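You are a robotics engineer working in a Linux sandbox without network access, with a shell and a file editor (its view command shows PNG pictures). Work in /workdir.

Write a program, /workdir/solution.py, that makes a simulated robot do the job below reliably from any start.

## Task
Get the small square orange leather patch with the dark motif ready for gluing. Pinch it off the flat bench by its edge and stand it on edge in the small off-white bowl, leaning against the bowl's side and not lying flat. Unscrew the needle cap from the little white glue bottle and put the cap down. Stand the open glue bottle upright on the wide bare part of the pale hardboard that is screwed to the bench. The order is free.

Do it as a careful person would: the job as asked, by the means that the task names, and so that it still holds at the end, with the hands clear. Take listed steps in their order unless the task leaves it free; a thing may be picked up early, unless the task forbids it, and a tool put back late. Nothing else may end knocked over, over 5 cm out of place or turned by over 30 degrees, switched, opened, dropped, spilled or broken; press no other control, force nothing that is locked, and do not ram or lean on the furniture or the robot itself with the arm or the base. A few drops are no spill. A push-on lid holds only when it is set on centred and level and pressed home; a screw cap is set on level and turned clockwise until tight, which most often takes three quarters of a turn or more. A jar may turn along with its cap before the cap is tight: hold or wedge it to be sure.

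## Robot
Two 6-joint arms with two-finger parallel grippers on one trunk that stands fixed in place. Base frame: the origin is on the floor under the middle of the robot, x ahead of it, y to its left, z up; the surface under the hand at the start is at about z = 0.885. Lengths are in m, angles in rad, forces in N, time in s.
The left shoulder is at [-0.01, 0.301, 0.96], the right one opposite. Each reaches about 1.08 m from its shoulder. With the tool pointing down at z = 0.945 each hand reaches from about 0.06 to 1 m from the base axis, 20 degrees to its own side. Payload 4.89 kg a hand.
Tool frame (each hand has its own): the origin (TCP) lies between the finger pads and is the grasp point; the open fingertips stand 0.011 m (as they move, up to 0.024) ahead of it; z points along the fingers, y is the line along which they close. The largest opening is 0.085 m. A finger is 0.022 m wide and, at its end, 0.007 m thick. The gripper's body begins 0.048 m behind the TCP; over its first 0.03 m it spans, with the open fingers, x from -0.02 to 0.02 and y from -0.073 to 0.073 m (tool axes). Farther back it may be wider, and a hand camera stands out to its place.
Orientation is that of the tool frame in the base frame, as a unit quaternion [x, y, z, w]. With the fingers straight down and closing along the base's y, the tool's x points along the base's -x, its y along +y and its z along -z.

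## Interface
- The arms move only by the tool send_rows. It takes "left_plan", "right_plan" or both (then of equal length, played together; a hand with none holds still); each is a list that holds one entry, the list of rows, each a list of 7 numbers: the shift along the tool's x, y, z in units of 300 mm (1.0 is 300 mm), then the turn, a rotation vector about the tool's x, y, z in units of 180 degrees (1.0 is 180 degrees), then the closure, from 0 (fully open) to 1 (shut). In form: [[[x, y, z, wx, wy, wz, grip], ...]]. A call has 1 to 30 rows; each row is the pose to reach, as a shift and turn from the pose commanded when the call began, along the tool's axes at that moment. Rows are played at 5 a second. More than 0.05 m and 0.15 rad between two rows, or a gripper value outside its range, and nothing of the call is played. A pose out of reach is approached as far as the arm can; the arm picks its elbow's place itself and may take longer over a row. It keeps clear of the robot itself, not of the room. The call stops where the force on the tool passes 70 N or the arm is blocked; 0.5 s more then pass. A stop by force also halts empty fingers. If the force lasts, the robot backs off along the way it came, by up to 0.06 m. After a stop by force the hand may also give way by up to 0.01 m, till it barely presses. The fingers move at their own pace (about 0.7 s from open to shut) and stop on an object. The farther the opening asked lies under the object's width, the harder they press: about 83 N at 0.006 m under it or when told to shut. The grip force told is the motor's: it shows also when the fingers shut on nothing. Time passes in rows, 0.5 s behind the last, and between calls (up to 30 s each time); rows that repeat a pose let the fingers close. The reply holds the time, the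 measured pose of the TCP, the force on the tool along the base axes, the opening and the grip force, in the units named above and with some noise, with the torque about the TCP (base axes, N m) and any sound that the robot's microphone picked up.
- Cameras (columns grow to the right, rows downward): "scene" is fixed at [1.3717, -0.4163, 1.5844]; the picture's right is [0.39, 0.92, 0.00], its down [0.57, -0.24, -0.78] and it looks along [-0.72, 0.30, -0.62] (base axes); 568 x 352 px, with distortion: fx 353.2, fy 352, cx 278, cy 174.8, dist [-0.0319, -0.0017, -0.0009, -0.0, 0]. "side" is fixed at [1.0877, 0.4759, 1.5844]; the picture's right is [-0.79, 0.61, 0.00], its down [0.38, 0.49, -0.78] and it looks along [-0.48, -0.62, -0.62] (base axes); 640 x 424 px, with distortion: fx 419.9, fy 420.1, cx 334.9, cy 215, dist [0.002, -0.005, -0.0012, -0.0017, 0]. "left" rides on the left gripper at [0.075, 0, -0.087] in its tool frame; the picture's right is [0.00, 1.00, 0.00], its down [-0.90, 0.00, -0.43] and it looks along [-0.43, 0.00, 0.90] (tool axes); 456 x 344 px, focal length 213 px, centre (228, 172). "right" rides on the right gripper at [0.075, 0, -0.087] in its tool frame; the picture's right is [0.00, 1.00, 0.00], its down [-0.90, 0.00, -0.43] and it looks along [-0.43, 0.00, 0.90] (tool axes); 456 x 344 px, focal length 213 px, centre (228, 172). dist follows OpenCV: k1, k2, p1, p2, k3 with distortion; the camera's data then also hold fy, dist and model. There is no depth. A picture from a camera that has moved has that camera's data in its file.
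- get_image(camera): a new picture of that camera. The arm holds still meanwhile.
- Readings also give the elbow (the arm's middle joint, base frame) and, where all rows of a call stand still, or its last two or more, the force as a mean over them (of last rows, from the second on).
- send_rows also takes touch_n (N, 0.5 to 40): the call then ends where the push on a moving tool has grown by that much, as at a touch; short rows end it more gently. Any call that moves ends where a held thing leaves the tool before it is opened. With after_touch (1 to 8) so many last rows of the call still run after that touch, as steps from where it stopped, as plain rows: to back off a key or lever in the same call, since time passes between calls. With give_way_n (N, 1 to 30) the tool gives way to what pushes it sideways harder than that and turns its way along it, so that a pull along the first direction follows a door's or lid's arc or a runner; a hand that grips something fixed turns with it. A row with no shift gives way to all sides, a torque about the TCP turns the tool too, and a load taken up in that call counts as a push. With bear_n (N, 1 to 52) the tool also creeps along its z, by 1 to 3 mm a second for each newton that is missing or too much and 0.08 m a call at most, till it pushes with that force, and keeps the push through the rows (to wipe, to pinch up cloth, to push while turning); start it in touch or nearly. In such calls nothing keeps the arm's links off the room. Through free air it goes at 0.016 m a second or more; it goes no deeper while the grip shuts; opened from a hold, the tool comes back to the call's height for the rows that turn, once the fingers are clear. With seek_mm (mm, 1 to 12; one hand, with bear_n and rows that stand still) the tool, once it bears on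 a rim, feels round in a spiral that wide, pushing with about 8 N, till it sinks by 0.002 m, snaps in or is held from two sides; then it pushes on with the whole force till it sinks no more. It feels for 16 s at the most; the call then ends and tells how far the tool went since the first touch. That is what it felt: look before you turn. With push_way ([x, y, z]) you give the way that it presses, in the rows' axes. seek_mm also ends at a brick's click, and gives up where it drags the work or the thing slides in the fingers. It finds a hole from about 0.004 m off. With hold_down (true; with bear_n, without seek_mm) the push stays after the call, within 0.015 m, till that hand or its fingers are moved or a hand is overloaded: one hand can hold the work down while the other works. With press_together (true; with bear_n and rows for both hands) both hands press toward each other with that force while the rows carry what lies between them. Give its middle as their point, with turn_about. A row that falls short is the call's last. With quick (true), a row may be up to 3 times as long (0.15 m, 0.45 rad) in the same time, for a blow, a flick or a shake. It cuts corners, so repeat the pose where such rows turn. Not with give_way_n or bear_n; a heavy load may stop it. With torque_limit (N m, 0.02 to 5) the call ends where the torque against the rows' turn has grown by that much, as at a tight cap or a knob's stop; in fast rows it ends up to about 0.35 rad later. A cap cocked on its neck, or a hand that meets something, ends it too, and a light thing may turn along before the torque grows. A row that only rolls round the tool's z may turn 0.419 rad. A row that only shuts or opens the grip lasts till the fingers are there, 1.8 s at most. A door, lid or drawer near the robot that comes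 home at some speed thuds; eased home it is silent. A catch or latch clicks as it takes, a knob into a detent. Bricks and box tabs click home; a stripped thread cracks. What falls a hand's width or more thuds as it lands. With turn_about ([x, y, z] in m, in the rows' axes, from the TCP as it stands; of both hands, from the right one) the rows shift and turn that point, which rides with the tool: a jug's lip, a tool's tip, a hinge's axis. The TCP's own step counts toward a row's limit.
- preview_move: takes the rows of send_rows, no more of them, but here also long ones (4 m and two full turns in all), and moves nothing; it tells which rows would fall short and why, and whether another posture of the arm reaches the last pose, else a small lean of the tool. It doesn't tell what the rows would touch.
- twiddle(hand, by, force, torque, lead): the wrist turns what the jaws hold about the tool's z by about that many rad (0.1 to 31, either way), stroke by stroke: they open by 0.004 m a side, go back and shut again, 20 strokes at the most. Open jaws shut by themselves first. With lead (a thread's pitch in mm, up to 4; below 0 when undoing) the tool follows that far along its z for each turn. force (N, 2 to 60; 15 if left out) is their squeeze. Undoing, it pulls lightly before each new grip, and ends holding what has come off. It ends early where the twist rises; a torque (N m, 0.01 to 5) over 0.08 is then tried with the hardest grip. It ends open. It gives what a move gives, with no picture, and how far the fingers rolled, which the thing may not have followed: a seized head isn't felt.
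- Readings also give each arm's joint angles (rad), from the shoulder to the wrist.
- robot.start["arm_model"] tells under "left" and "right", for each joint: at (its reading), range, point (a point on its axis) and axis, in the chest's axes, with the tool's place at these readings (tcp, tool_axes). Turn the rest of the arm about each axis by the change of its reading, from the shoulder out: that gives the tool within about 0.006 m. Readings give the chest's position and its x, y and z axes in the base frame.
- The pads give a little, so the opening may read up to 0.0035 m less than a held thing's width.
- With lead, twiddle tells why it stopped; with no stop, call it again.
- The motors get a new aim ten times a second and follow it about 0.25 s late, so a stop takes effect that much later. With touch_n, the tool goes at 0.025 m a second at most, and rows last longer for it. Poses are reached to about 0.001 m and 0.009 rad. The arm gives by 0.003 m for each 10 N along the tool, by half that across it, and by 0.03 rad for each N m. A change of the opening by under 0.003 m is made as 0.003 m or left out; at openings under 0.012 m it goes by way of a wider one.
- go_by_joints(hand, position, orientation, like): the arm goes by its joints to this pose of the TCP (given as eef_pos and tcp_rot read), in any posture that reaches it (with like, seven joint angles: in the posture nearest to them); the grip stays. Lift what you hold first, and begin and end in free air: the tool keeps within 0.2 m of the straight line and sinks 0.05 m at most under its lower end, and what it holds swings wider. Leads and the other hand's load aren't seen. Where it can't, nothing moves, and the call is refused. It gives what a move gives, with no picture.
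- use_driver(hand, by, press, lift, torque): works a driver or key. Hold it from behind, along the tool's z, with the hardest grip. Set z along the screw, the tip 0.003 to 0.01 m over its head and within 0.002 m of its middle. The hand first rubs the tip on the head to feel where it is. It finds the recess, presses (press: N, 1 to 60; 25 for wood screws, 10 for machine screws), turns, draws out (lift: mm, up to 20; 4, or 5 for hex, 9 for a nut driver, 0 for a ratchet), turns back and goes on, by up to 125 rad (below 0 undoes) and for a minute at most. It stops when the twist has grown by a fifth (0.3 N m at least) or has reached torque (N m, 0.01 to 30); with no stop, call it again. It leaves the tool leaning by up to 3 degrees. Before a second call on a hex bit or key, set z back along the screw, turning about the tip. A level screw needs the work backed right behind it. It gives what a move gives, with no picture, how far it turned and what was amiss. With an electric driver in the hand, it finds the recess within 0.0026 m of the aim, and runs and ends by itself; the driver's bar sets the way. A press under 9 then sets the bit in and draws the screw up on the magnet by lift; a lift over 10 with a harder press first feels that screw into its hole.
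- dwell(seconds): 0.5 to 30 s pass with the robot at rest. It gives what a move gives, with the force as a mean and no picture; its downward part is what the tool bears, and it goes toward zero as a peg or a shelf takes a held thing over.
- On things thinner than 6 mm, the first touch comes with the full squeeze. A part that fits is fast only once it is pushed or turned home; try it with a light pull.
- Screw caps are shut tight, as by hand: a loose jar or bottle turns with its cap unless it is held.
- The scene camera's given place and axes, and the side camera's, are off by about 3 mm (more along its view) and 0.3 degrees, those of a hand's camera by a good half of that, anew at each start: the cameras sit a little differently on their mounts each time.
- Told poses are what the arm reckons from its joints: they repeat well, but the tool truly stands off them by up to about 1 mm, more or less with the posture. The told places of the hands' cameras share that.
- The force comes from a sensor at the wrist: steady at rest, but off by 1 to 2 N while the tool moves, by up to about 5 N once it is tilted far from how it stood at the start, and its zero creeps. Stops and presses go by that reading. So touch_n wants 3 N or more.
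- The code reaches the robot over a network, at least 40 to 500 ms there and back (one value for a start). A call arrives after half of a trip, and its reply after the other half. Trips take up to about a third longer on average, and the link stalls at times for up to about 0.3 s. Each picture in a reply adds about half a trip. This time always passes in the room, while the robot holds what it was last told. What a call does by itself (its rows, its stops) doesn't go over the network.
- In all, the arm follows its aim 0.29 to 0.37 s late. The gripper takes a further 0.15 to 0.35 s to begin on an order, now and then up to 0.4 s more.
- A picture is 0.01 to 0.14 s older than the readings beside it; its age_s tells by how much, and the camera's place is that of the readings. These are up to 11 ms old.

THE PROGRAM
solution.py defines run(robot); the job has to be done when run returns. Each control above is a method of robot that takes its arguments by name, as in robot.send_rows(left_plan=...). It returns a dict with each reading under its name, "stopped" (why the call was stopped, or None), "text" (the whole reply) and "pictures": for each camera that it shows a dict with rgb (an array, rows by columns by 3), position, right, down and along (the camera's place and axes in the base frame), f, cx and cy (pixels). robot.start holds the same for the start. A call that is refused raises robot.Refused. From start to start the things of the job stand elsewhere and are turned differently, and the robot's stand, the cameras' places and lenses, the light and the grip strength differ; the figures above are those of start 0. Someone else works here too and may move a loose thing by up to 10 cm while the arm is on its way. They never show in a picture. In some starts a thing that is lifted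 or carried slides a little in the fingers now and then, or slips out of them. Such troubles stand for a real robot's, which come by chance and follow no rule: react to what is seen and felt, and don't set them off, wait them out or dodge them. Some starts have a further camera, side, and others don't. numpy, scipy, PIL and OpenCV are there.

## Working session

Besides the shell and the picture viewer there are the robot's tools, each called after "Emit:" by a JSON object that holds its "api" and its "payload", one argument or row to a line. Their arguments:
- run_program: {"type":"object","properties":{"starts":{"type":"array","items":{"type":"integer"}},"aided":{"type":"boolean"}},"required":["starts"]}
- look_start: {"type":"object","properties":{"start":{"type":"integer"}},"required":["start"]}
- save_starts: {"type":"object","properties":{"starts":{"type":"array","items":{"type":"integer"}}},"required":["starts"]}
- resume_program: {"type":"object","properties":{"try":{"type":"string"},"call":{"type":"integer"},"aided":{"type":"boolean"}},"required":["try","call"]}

Start 0 reads:
t: 0.0
left_eef_pos: [0.3799, 0.0781, 1.2292]
left_tcp_rot: [0.001, 1.0, 0.0, -0.001]
left_contact_force: [0.0, 0.0, 0.0]
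left_moment: [0.0, 0.0, 0.0]
left_gripper_width: 0.0853
left_gripper_force: 0.2
left_joint angles: [0.527, -0.079, 0.0, 1.424, 1.344, 1.571, 0.525]
left_elbow: [0.0281, 0.431, 1.384]
right_eef_pos: [0.5922, -0.5255, 1.1717]
right_tcp_rot: [0.0, 1.0, 0.0, 0.0]
right_contact_force: [0.0, 0.0, 0.0]
right_moment: [0.0, 0.0, 0.0]
right_gripper_width: 0.0853
right_gripper_force: 0.0
right_joint angles: [-0.445, 0.082, 0.0, 1.412, 1.494, 1.571, -0.445]
right_elbow: [0.094, -0.4291, 1.3841]
chest position: [-0.0, 0.0002, 0.9599]
chest axes: [[1.0, -0.0002, 0.0], [0.0002, 1.0, 0.0], [0.0, 0.0, 1.0]]
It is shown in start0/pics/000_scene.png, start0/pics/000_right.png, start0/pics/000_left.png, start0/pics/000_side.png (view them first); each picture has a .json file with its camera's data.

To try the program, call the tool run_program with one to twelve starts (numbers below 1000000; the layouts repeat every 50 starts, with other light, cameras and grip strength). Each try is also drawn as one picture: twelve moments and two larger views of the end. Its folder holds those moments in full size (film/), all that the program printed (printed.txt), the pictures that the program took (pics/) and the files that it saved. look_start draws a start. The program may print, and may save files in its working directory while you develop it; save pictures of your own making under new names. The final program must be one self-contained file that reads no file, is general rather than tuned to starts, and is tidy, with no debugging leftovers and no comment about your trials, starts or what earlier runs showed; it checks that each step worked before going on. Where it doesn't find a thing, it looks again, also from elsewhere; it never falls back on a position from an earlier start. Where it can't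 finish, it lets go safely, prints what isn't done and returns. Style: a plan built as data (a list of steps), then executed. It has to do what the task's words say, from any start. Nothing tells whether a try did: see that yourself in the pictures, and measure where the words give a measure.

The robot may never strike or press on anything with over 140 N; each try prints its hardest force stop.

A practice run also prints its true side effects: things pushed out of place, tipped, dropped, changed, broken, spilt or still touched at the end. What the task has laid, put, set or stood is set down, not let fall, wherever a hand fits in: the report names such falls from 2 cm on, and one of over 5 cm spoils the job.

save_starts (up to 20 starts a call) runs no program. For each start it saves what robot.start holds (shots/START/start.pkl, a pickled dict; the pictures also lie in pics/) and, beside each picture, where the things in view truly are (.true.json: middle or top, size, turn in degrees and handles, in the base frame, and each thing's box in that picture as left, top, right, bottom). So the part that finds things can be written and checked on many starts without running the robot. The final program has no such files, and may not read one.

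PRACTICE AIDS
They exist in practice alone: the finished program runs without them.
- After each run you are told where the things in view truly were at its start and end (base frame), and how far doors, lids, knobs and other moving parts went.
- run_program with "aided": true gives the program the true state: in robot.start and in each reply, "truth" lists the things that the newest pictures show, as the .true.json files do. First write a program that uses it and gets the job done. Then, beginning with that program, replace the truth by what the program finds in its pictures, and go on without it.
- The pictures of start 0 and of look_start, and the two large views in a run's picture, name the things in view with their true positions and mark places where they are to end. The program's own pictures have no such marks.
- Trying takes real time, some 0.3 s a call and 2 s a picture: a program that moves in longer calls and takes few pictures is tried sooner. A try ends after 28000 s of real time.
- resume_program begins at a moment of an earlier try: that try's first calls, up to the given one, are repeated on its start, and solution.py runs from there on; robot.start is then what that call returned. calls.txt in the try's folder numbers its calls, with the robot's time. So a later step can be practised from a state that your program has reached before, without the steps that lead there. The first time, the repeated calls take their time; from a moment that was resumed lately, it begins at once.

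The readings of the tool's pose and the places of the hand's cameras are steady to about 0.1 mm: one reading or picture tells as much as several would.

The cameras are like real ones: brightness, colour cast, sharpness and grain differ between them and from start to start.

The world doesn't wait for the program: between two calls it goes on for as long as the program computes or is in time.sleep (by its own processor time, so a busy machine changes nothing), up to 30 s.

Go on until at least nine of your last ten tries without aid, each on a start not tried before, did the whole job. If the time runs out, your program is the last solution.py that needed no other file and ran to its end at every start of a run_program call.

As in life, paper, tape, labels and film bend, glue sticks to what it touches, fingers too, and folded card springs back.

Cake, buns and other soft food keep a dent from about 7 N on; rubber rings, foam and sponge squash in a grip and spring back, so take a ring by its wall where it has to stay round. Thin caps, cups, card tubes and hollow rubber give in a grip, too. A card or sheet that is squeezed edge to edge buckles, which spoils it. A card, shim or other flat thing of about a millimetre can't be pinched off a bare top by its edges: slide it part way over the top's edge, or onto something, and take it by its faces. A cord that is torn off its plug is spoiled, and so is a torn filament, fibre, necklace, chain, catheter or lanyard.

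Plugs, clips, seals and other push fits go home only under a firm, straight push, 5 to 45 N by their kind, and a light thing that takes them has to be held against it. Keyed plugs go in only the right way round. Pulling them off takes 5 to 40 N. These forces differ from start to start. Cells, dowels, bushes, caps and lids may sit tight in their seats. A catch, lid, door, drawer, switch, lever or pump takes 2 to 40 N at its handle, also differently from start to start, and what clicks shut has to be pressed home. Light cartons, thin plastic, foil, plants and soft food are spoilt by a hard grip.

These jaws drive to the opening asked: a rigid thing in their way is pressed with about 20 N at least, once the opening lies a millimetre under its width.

```bash
cd /workdir; ls -laR . | head -50; for f in start0/pics/*.json; do echo $f; cat $f; echo; done; nproc; python3 -V; pip list 2>/dev/null
```

```text
.:
total 16
drwxr-xr-x  4 agent agent 4096 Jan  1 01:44 .
drwxr-xr-x 22 root  root  4096 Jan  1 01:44 ..
drwxr-xr-x  2 agent agent 4096 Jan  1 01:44 pics
drwxr-xr-x  3 agent agent 4096 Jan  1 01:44 start0

./pics:
total 8
drwxr-xr-x 2 agent agent 4096 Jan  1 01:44 .
drwxr-xr-x 4 agent agent 4096 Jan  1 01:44 ..

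./start0:
total 12
drwxr-xr-x 3 agent agent 4096 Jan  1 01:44 .
drwxr-xr-x 4 agent agent 4096 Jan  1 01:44 ..
drwxr-xr-x 2 agent agent 4096 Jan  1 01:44 pics

./start0/pics:
total 1184
drwxr-xr-x 2 agent agent   4096 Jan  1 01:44 .
drwxr-xr-x 3 agent agent   4096 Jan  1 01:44 ..
-rw-r--r-- 1 agent agent    194 Jan  1  1970 000_left.json
-rw-r--r-- 1 agent agent 208332 Jan  1  1970 000_left.png
-rw-r--r-- 1 agent agent    195 Jan  1  1970 000_right.json
-rw-r--r-- 1 agent agent 229033 Jan  1  1970 000_right.png
-rw-r--r-- 1 agent agent    274 Jan  1  1970 000_scene.json
-rw-r--r-- 1 agent agent 301208 Jan  1  1970 000_scene.png
-rw-r--r-- 1 agent agent    276 Jan  1  1970 000_side.json
-rw-r--r-- 1 agent agent 442579 Jan  1  1970 000_side.png
start0/pics/000_left.json
{"position": [0.3056, 0.0772, 1.3165], "right": [0.0018, 1.0, -0.0016], "down": [0.9038, -0.001, 0.428], "along": [0.428, -0.0022, -0.9038], "f": 213.3, "cx": 228.0, "cy": 172.0, "age_s": 0.026}
start0/pics/000_right.json
{"position": [0.5163, -0.5262, 1.2583], "right": [0.0002, 1.0, -0.0017], "down": [0.9033, 0.0006, 0.429], "along": [0.429, -0.0016, -0.9033], "f": 213.3, "cx": 228.0, "cy": 172.0, "age_s": 0.042}
start0/pics/000_scene.json
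{"position": [1.3717, -0.4163, 1.5844], "right": [0.3869, 0.9221, 0.0], "down": [0.5748, -0.2412, -0.782], "along": [-0.7211, 0.3025, -0.6233], "f": 353.2, "cx": 278.0, "cy": 174.8, "fy": 352.0, "dist": [-0.0319, -0.0017, -0.0009, -0.0, 0], "model": "radial", "age_s": 0.07}
start0/pics/000_side.json
{"position": [1.0877, 0.4759, 1.5844], "right": [-0.7924, 0.6101, 0.0], "down": [0.3794, 0.4928, -0.7831], "along": [-0.4777, -0.6205, -0.6219], "f": 419.9, "cx": 334.9, "cy": 215.0, "fy": 420.1, "dist": [0.002, -0.005, -0.0012, -0.0017, 0], "model": "radial", "age_s": 0.123}
2
Python 3.13.15
```

View /workdir/start0/pics/000_scene.png

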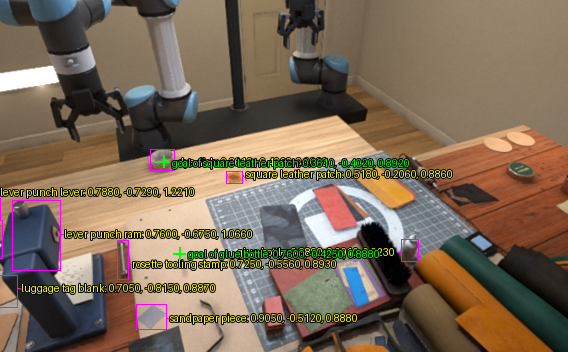

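View /workdir/start0/pics/000_side.png

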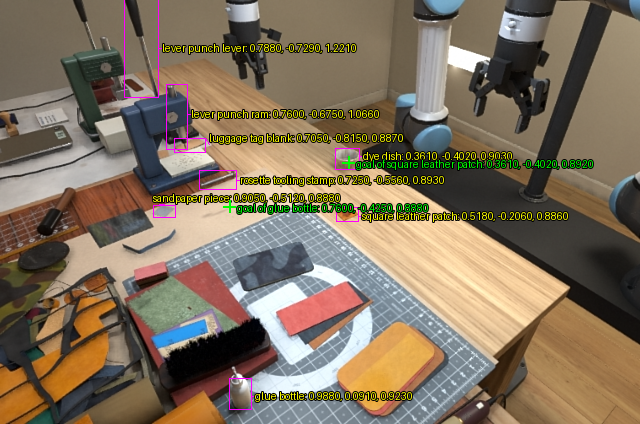

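View /workdir/start0/pics/000_left.png

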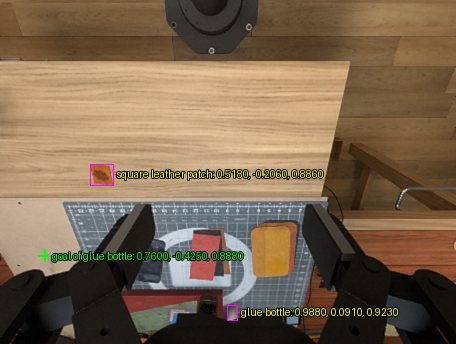

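View /workdir/start0/pics/000_right.png

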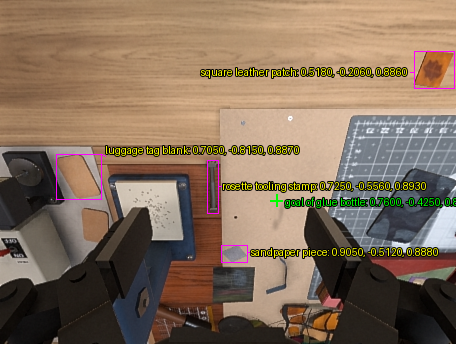

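Emit:
{"api": "save_starts", "payload": {
  "starts": [0,1,2,3,4,5,6,7,8,9,10,11,12,13,14,15,16,17,18,19]
}}

```text
shots/0: start.pkl, pics/000_scene.true.json, pics/000_right.true.json, pics/000_left.true.json, pics/000_side.true.json
shots/1: start.pkl, pics/000_scene.true.json, pics/000_right.true.json, pics/000_left.true.json, pics/000_side.true.json
shots/2: start.pkl, pics/000_scene.true.json, pics/000_right.true.json, pics/000_left.true.json, pics/000_side.true.json
shots/3: start.pkl, pics/000_scene.true.json, pics/000_right.true.json, pics/000_left.true.json, pics/000_side.true.json
shots/4: start.pkl, pics/000_scene.true.json, pics/000_right.true.json, pics/000_left.true.json, pics/000_side.true.json
shots/5: start.pkl, pics/000_scene.true.json, pics/000_right.true.json, pics/000_left.true.json, pics/000_side.true.json
shots/6: start.pkl, pics/000_scene.true.json, pics/000_right.true.json, pics/000_left.true.json, pics/000_side.true.json
shots/7: start.pkl, pics/000_scene.true.json, pics/000_right.true.json, pics/000_left.true.json, pics/000_side.true.json
shots/8: start.pkl, pics/000_scene.true.json, pics/000_right.true.json, pics/000_left.true.json, pics/000_side.true.json
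shots/9: start.pkl, pics/000_scene.true.json, pics/000_right.true.json, pics/000_left.true.json, pics/000_side.true.json
shots/10: start.pkl, pics/000_scene.true.json, pics/000_right.true.json, pics/000_left.true.json, pics/000_side.true.json
shots/11: start.pkl, pics/000_scene.true.json, pics/000_right.true.json, pics/000_left.true.json, pics/000_side.true.json
shots/12: start.pkl, pics/000_scene.true.json, pics/000_right.true.json, pics/000_left.true.json, pics/000_side.true.json
shots/13: start.pkl, pics/000_scene.true.json, pics/000_right.true.json, pics/000_left.true.json, pics/000_side.true.json
shots/14: start.pkl, pics/000_scene.true.json, pics/000_right.true.json, pics/000_left.true.json, pics/000_side.true.json
shots/15: start.pkl, pics/000_scene.true.json, pics/000_right.true.json, pics/000_left.true.json, pics/000_side.true.json
shots/16: start.pkl, pics/000_scene.true.json, pics/000_right.true.json, pics/000_left.true.json, pics/000_side.true.json
shots/17: start.pkl, pics/000_scene.true.json, pics/000_right.true.json, pics/000_left.true.json, pics/000_side.true.json
shots/18: start.pkl, pics/000_scene.true.json, pics/000_right.true.json, pics/000_left.true.json, pics/000_side.true.json
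shots/19: start.pkl, pics/000_scene.true.json, pics/000_right.true.json, pics/000_left.true.json, pics/000_side.true.json
```

Emit:
{"api": "save_starts", "payload": {
  "starts": [20,21,22,23,24,25,26,27,28,29,30,31,32,33,34,35,36,37,38,39]
}}

```text
shots/20: start.pkl, pics/000_scene.true.json, pics/000_right.true.json, pics/000_left.true.json, pics/000_side.true.json
shots/21: start.pkl, pics/000_scene.true.json, pics/000_right.true.json, pics/000_left.true.json, pics/000_side.true.json
shots/22: start.pkl, pics/000_scene.true.json, pics/000_right.true.json, pics/000_left.true.json, pics/000_side.true.json
shots/23: start.pkl, pics/000_scene.true.json, pics/000_right.true.json, pics/000_left.true.json, pics/000_side.true.json
shots/24: start.pkl, pics/000_scene.true.json, pics/000_right.true.json, pics/000_left.true.json, pics/000_side.true.json
shots/25: start.pkl, pics/000_scene.true.json, pics/000_right.true.json, pics/000_left.true.json, pics/000_side.true.json
shots/26: start.pkl, pics/000_scene.true.json, pics/000_right.true.json, pics/000_left.true.json, pics/000_side.true.json
shots/27: start.pkl, pics/000_scene.true.json, pics/000_right.true.json, pics/000_left.true.json, pics/000_side.true.json
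shots/28: start.pkl, pics/000_scene.true.json, pics/000_right.true.json, pics/000_left.true.json, pics/000_side.true.json
shots/29: start.pkl, pics/000_scene.true.json, pics/000_right.true.json, pics/000_left.true.json, pics/000_side.true.json
shots/30: start.pkl, pics/000_scene.true.json, pics/000_right.true.json, pics/000_left.true.json, pics/000_side.true.json
shots/31: start.pkl, pics/000_scene.true.json, pics/000_right.true.json, pics/000_left.true.json, pics/000_side.true.json
shots/32: start.pkl, pics/000_scene.true.json, pics/000_right.true.json, pics/000_left.true.json, pics/000_side.true.json
shots/33: start.pkl, pics/000_scene.true.json, pics/000_right.true.json, pics/000_left.true.json, pics/000_side.true.json
shots/34: start.pkl, pics/000_scene.true.json, pics/000_right.true.json, pics/000_left.true.json, pics/000_side.true.json
shots/35: start.pkl, pics/000_scene.true.json, pics/000_right.true.json, pics/000_left.true.json, pics/000_side.true.json
shots/36: start.pkl, pics/000_scene.true.json, pics/000_right.true.json, pics/000_left.true.json, pics/000_side.true.json
shots/37: start.pkl, pics/000_scene.true.json, pics/000_right.true.json, pics/000_left.true.json, pics/000_side.true.json
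shots/38: start.pkl, pics/000_scene.true.json, pics/000_right.true.json, pics/000_left.true.json, pics/000_side.true.json
shots/39: start.pkl, pics/000_scene.true.json, pics/000_right.true.json, pics/000_left.true.json, pics/000_side.true.json
```

```bash
cd /workdir; ls -R shots/0 shots/1; for f in shots/0/pics/*.true.json; do echo $f; cat $f; echo; done; python3 -c "
import pickle
d=pickle.load(open('shots/0/start.pkl','rb'))
for k,v in d.items():
    if k=='pictures':
        for c,p in v.items(): print(c,{a:(b if a!='rgb' else b.shape) for a,b in p.items()})
    else: print(k,repr(v))
"; python3 -c "import cv2,scipy,numpy,PIL;print(cv2.__version__,scipy.__version__,numpy.__version__,PIL.__version__)"; python3 -c "import matplotlib"; python3 -c "import sklearn"; python3 -c "import torch"; which gcc cc; free -g
```

```text
shots/0:
pics
start.pkl

shots/0/pics:
000_left.json
000_left.png
000_left.true.json
000_right.json
000_right.png
000_right.true.json
000_scene.json
000_scene.png
000_scene.true.json
000_side.json
000_side.png
000_side.true.json

shots/1:
pics
start.pkl

shots/1/pics:
000_left.json
000_left.png
000_left.true.json
000_right.json
000_right.png
000_right.true.json
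000_scene.json
000_scene.png
000_scene.true.json
000_side.json
000_side.png
000_side.true.json
shots/0/pics/000_left.true.json
{"time_s": 0.0, "things": [{"name": "square leather patch", "centre": [0.518, -0.206, 0.886], "size": [0.061, 0.063, 0.002], "yaw": -45.0, "tilt": 0, "foot_top_z": [0.885, 0.887], "box": [90, 164, 113, 185]}, {"name": "dye dish", "centre": [0.361, -0.402, 0.903], "size": [0.076, 0.074, 0.035], "yaw": 79.0, "tilt": 0, "foot_top_z": [0.885, 0.92]}, {"name": "glue bottle", "centre": [0.988, 0.091, 0.923], "size": [0.03, 0.03, 0.066], "yaw": -90.0, "tilt": 0, "foot_top_z": [0.89, 0.956], "box": [227, 305, 237, 320]}, {"name": "bare hardboard", "top": [0.76, -0.425, 0.888], "size": [0.18, 0.26], "yaw": -90.0}, {"name": "lever punch ram", "centre": [0.76, -0.675, 1.066], "moves": "slides", "axis": [0.0, 0.0, -1.0], "now": -0.0, "shut_open": [0.0, 0.036]}, {"name": "lever punch lever", "centre": [0.788, -0.729, 1.221], "handles": [[0.788, -0.73, 1.319]], "moves": "turns", "axis": [0.0, -1.0, 0.0], "pivot": [0.788, -0.712, 1.079], "now": -0.0, "shut_open": [0.0, 90.0]}, {"name": "rosette tooling stamp", "centre": [0.725, -0.556, 0.893], "size": [0.016, 0.016, 0.11], "yaw": -90.0, "tilt": 90, "foot_top_z": [0.885, 0.901]}, {"name": "luggage tag blank", "centre": [0.705, -0.815, 0.887], "size": [0.054, 0.09, 0.004], "yaw": -80.0, "tilt": 0, "foot_top_z": [0.885, 0.889]}, {"name": "sandpaper piece", "centre": [0.905, -0.512, 0.888], "corners": [[0.933, -0.518, 0.888], [0.911, -0.482, 0.888], [0.877, -0.504, 0.888], [0.899, -0.543, 0.888]], "top_z": 0.888, "own_corners": [[0.877, -0.504, 0.888], [0.899, -0.543, 0.888], [0.933, -0.518, 0.888], [0.911, -0.482, 0.888]], "lies_open": 1.0}]}
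shots/0/pics/000_right.true.json
{"time_s": 0.0, "things": [{"name": "square leather patch", "centre": [0.518, -0.206, 0.886], "size": [0.061, 0.063, 0.002], "yaw": -45.0, "tilt": 0, "foot_top_z": [0.885, 0.887], "box": [414, 51, 454, 88]}, {"name": "dye dish", "centre": [0.361, -0.402, 0.903], "size": [0.076, 0.074, 0.035], "yaw": 79.0, "tilt": 0, "foot_top_z": [0.885, 0.92]}, {"name": "glue bottle", "centre": [0.988, 0.091, 0.923], "size": [0.03, 0.03, 0.066], "yaw": -90.0, "tilt": 0, "foot_top_z": [0.89, 0.956]}, {"name": "bare hardboard", "top": [0.76, -0.425, 0.888], "size": [0.18, 0.26], "yaw": -90.0}, {"name": "lever punch ram", "centre": [0.76, -0.675, 1.066], "moves": "slides", "axis": [0.0, 0.0, -1.0], "now": -0.0, "shut_open": [0.0, 0.036]}, {"name": "lever punch lever", "centre": [0.788, -0.729, 1.221], "handles": [[0.788, -0.73, 1.319]], "moves": "turns", "axis": [0.0, -1.0, 0.0], "pivot": [0.788, -0.712, 1.079], "now": -0.0, "shut_open": [0.0, 90.0]}, {"name": "rosette tooling stamp", "centre": [0.725, -0.556, 0.893], "size": [0.016, 0.016, 0.11], "yaw": -90.0, "tilt": 90, "foot_top_z": [0.885, 0.901], "box": [207, 160, 218, 213]}, {"name": "luggage tag blank", "centre": [0.705, -0.815, 0.887], "size": [0.054, 0.09, 0.004], "yaw": -80.0, "tilt": 0, "foot_top_z": [0.885, 0.889], "box": [56, 154, 101, 199]}, {"name": "sandpaper piece", "centre": [0.905, -0.512, 0.888], "corners": [[0.933, -0.518, 0.888], [0.911, -0.482, 0.888], [0.877, -0.504, 0.888], [0.899, -0.543, 0.888]], "top_z": 0.888, "own_corners": [[0.877, -0.504, 0.888], [0.899, -0.543, 0.888], [0.933, -0.518, 0.888], [0.911, -0.482, 0.888]], "lies_open": 1.0, "box": [221, 245, 247, 262]}]}
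shots/0/pics/000_scene.true.json
{"time_s": 0.0, "things": [{"name": "square leather patch", "centre": [0.518, -0.206, 0.886], "size": [0.061, 0.063, 0.002], "yaw": -45.0, "tilt": 0, "foot_top_z": [0.885, 0.887], "box": [226, 171, 242, 183]}, {"name": "dye dish", "centre": [0.361, -0.402, 0.903], "size": [0.076, 0.074, 0.035], "yaw": 79.0, "tilt": 0, "foot_top_z": [0.885, 0.92], "box": [150, 149, 174, 170]}, {"name": "glue bottle", "centre": [0.988, 0.091, 0.923], "size": [0.03, 0.03, 0.066], "yaw": -90.0, "tilt": 0, "foot_top_z": [0.89, 0.956], "box": [401, 239, 418, 261]}, {"name": "bare hardboard", "top": [0.76, -0.425, 0.888], "size": [0.18, 0.26], "yaw": -90.0}, {"name": "lever punch ram", "centre": [0.76, -0.675, 1.066], "moves": "slides", "axis": [0.0, 0.0, -1.0], "now": -0.0, "shut_open": [0.0, 0.036], "box": [12, 200, 60, 270]}, {"name": "lever punch lever", "centre": [0.788, -0.729, 1.221], "handles": [[0.788, -0.73, 1.319]], "moves": "turns", "axis": [0.0, -1.0, 0.0], "pivot": [0.788, -0.712, 1.079], "now": -0.0, "shut_open": [0.0, 90.0], "box": [-16, 220, 2, 258]}, {"name": "rosette tooling stamp", "centre": [0.725, -0.556, 0.893], "size": [0.016, 0.016, 0.11], "yaw": -90.0, "tilt": 90, "foot_top_z": [0.885, 0.901], "box": [117, 240, 128, 279]}, {"name": "luggage tag blank", "centre": [0.705, -0.815, 0.887], "size": [0.054, 0.09, 0.004], "yaw": -80.0, "tilt": 0, "foot_top_z": [0.885, 0.889], "box": [-7, 275, 17, 307]}, {"name": "sandpaper piece", "centre": [0.905, -0.512, 0.888], "corners": [[0.933, -0.518, 0.888], [0.911, -0.482, 0.888], [0.877, -0.504, 0.888], [0.899, -0.543, 0.888]], "top_z": 0.888, "own_corners": [[0.877, -0.504, 0.888], [0.899, -0.543, 0.888], [0.933, -0.518, 0.888], [0.911, -0.482, 0.888]], "lies_open": 1.0, "box": [136, 304, 166, 329]}]}
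shots/0/pics/000_side.true.json
{"time_s": 0.0, "things": [{"name": "square leather patch", "centre": [0.518, -0.206, 0.886], "size": [0.061, 0.063, 0.002], "yaw": -45.0, "tilt": 0, "foot_top_z": [0.885, 0.887], "box": [336, 207, 358, 221]}, {"name": "dye dish", "centre": [0.361, -0.402, 0.903], "size": [0.076, 0.074, 0.035], "yaw": 79.0, "tilt": 0, "foot_top_z": [0.885, 0.92], "box": [335, 148, 359, 169]}, {"name": "glue bottle", "centre": [0.988, 0.091, 0.923], "size": [0.03, 0.03, 0.066], "yaw": -90.0, "tilt": 0, "foot_top_z": [0.89, 0.956], "box": [229, 378, 251, 409]}, {"name": "bare hardboard", "top": [0.76, -0.425, 0.888], "size": [0.18, 0.26], "yaw": -90.0}, {"name": "lever punch ram", "centre": [0.76, -0.675, 1.066], "moves": "slides", "axis": [0.0, 0.0, -1.0], "now": -0.0, "shut_open": [0.0, 0.036], "box": [166, 84, 187, 149]}, {"name": "lever punch lever", "centre": [0.788, -0.729, 1.221], "handles": [[0.788, -0.73, 1.319]], "moves": "turns", "axis": [0.0, -1.0, 0.0], "pivot": [0.788, -0.712, 1.079], "now": -0.0, "shut_open": [0.0, 90.0], "box": [124, -6, 158, 97]}, {"name": "rosette tooling stamp", "centre": [0.725, -0.556, 0.893], "size": [0.016, 0.016, 0.11], "yaw": -90.0, "tilt": 90, "foot_top_z": [0.885, 0.901], "box": [199, 170, 236, 189]}, {"name": "luggage tag blank", "centre": [0.705, -0.815, 0.887], "size": [0.054, 0.09, 0.004], "yaw": -80.0, "tilt": 0, "foot_top_z": [0.885, 0.889], "box": [174, 138, 205, 152]}, {"name": "sandpaper piece", "centre": [0.905, -0.512, 0.888], "corners": [[0.933, -0.518, 0.888], [0.911, -0.482, 0.888], [0.877, -0.504, 0.888], [0.899, -0.543, 0.888]], "top_z": 0.888, "own_corners": [[0.877, -0.504, 0.888], [0.899, -0.543, 0.888], [0.933, -0.518, 0.888], [0.911, -0.482, 0.888]], "lies_open": 1.0, "box": [153, 205, 175, 217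]}]}
stopped None
text 't: 0.0\nleft_eef_pos: [0.3799, 0.0781, 1.2292]\nleft_tcp_rot: [0.001, 1.0, 0.0, -0.001]\nleft_contact_force: [0.0, 0.0, 0.0]\nleft_moment: [0.0, 0.0, 0.0]\nleft_gripper_width: 0.0853\nleft_gripper_force: 0.2\nleft_joint angles: [0.527, -0.079, 0.0, 1.424, 1.344, 1.571, 0.525]\nleft_elbow: [0.0281, 0.431, 1.384]\nright_eef_pos: [0.5922, -0.5255, 1.1717]\nright_tcp_rot: [0.0, 1.0, 0.0, 0.0]\nright_contact_force: [0.0, 0.0, 0.0]\nright_moment: [0.0, 0.0, 0.0]\nright_gripper_width: 0.0853\nright_gripper_force: 0.0\nright_joint angles: [-0.445, 0.082, 0.0, 1.412, 1.494, 1.571, -0.445]\nright_elbow: [0.094, -0.4291, 1.3841]\nchest position: [-0.0, 0.0002, 0.9599]\nchest axes: [[1.0, -0.0002, 0.0], [0.0002, 1.0, 0.0], [0.0, 0.0, 1.0]]'
t 0.0
left_eef_pos [0.3799, 0.0781, 1.2292]
left_tcp_rot [0.001, 1.0, 0.0, -0.001]
left_contact_force [0.0, 0.0, 0.0]
left_moment [0.0, 0.0, 0.0]
left_gripper_width 0.0853
left_gripper_force 0.2
left_joint angles [0.527, -0.079, 0.0, 1.424, 1.344, 1.571, 0.525]
left_elbow [0.0281, 0.431, 1.384]
right_eef_pos [0.5922, -0.5255, 1.1717]
right_tcp_rot [0.0, 1.0, 0.0, 0.0]
right_contact_force [0.0, 0.0, 0.0]
right_moment [0.0, 0.0, 0.0]
right_gripper_width 0.0853
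right_gripper_force 0.0
right_joint angles [-0.445, 0.082, 0.0, 1.412, 1.494, 1.571, -0.445]
right_elbow [0.094, -0.4291, 1.3841]
chest position [-0.0, 0.0002, 0.9599]
chest axes [[1.0, -0.0002, 0.0], [0.0002, 1.0, 0.0], [0.0, 0.0, 1.0]]
scene {'position': array([ 1.3717, -0.4163,  1.5844]), 'right': array([0.3869, 0.9221, 0.    ]), 'down': array([ 0.5748, -0.2412, -0.782 ]), 'along': array([-0.7211,  0.3025, -0.6233]), 'f': 353.2, 'cx': 278.0, 'cy': 174.8, 'fy': 352.0, 'dist': array([-0.0319, -0.0017, -0.0009, -0.    ,  0.    ]), 'model': 'radial', 'age_s': 0.07, 'rgb': (352, 568, 3)}
right {'position': array([ 0.5163, -0.5262,  1.2583]), 'right': array([ 2.0e-04,  1.0e+00, -1.7e-03]), 'down': array([9.033e-01, 6.000e-04, 4.290e-01]), 'along': array([ 0.429 , -0.0016, -0.9033]), 'f': 213.3, 'cx': 228.0, 'cy': 172.0, 'age_s': 0.042, 'rgb': (344, 456, 3)}
left {'position': array([0.3056, 0.0772, 1.3165]), 'right': array([ 0.0018,  1.    , -0.0016]), 'down': array([ 0.9038, -0.001 ,  0.428 ]), 'along': array([ 0.428 , -0.0022, -0.9038]), 'f': 213.3, 'cx': 228.0, 'cy': 172.0, 'age_s': 0.026, 'rgb': (344, 456, 3)}
side {'position': array([1.0877, 0.4759, 1.5844]), 'right': array([-0.7924,  0.6101,  0.    ]), 'down': array([ 0.3794,  0.4928, -0.7831]), 'along': array([-0.4777, -0.6205, -0.6219]), 'f': 419.9, 'cx': 334.9, 'cy': 215.0, 'fy': 420.1, 'dist': array([ 0.002 , -0.005 , -0.0012, -0.0017,  0.    ]), 'model': 'radial', 'age_s': 0.123, 'rgb': (424, 640, 3)}
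arm_model {'left': {'at': [0.52744, -0.07837, 0.0, 1.42349, 1.3446, 1.56992, 0.52587], 'range': [[-2.96706, 2.96706], [-1.65806, 1.95477], [0.0, 0.0], [0.03491, 2.86234], [-1.15192, 4.76475], [-2.96706, 2.96706], [-3.05433, 3.05433]], 'point': [[0.06, 0.42, 0.0], [-0.0095, 0.3008, 0.0], [-0.0095, 0.3008, 0.0], [0.0278, 0.4307, 0.4237], [0.3579, 0.2384, 0.5114], [0.294, 0.1286, 0.5114], [0.3803, 0.0782, 0.4113]], 'axis': [[0.0, 0.0, -1.0], [0.5034, 0.8641, 0.0], [0.0, 0.0, 0.0], [0.5034, 0.8641, 0.0], [-0.5034, -0.8641, 0.0], [0.8641, -0.5034, -0.0007], [0.001, 0.0004, 1.0]], 'slides': [False, False, False, False, False, False, False], 'tcp': [0.3801, 0.0782, 0.2692], 'tool_axes': [[-1.0, 0.0016, 0.001], [0.0016, 1.0, -0.0004], [-0.001, -0.0004, -1.0]]}, 'right': {'at': [-0.44506, 0.08203, 0.0, 1.41145, 1.49348, 1.57097, -0.44471], 'range': [[-2.96706, 2.96706], [-1.65806, 1.95477], [0.0, 0.0], [0.03491, 2.86234], [-1.15192, 4.76475], [-2.96706, 2.96706], [-3.05433, 3.05433]], 'point': [[0.06, -0.42, 0.0], [0.1194, -0.2954, 0.0], [0.1194, -0.2954, 0.0], [0.0944, -0.4287, 0.4236], [0.4472, -0.5969, 0.4539], [0.5019, -0.4823, 0.4539], [0.5921, -0.5254, 0.3539]], 'axis': [[0.0, 0.0, 1.0], [0.4305, 0.9026, 0.0], [0.0, 0.0, 0.0], [0.4305, 0.9026, 0.0], [-0.4305, -0.9026, 0.0], [-0.9026, 0.4305, 0.0], [0.0, -0.0002, -1.0]], 'slides': [False, False, False, False, False, False, False], 'tcp': [0.5921, -0.5254, 0.2118], 'tool_axes': [[-1.0, 0.0003, 0.0], [0.0003, 1.0, -0.0002], [0.0, -0.0002, -1.0]]}}
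4.12.0 1.16.1 2.3.5 12.3.0
               total        used        free      shared  buff/cache   available
Mem:               3           0           3           0           0           3
Swap:              0           0           0Traceback (most recent call last):
  File "<string>", line 1, in <module>
    import matplotlib
ModuleNotFoundError: No module named 'matplotlib'
Traceback (most recent call last):
  File "<string>", line 1, in <module>
    import sklearn
ModuleNotFoundError: No module named 'sklearn'
Traceback (most recent call last):
  File "<string>", line 1, in <module>
    import torch
ModuleNotFoundError: No module named 'torch'
which: no gcc in (/usr/local/sbin:/usr/local/bin:/usr/sbin:/usr/bin:/sbin:/bin)
which: no cc in (/usr/local/sbin:/usr/local/bin:/usr/sbin:/usr/bin:/sbin:/bin)
```

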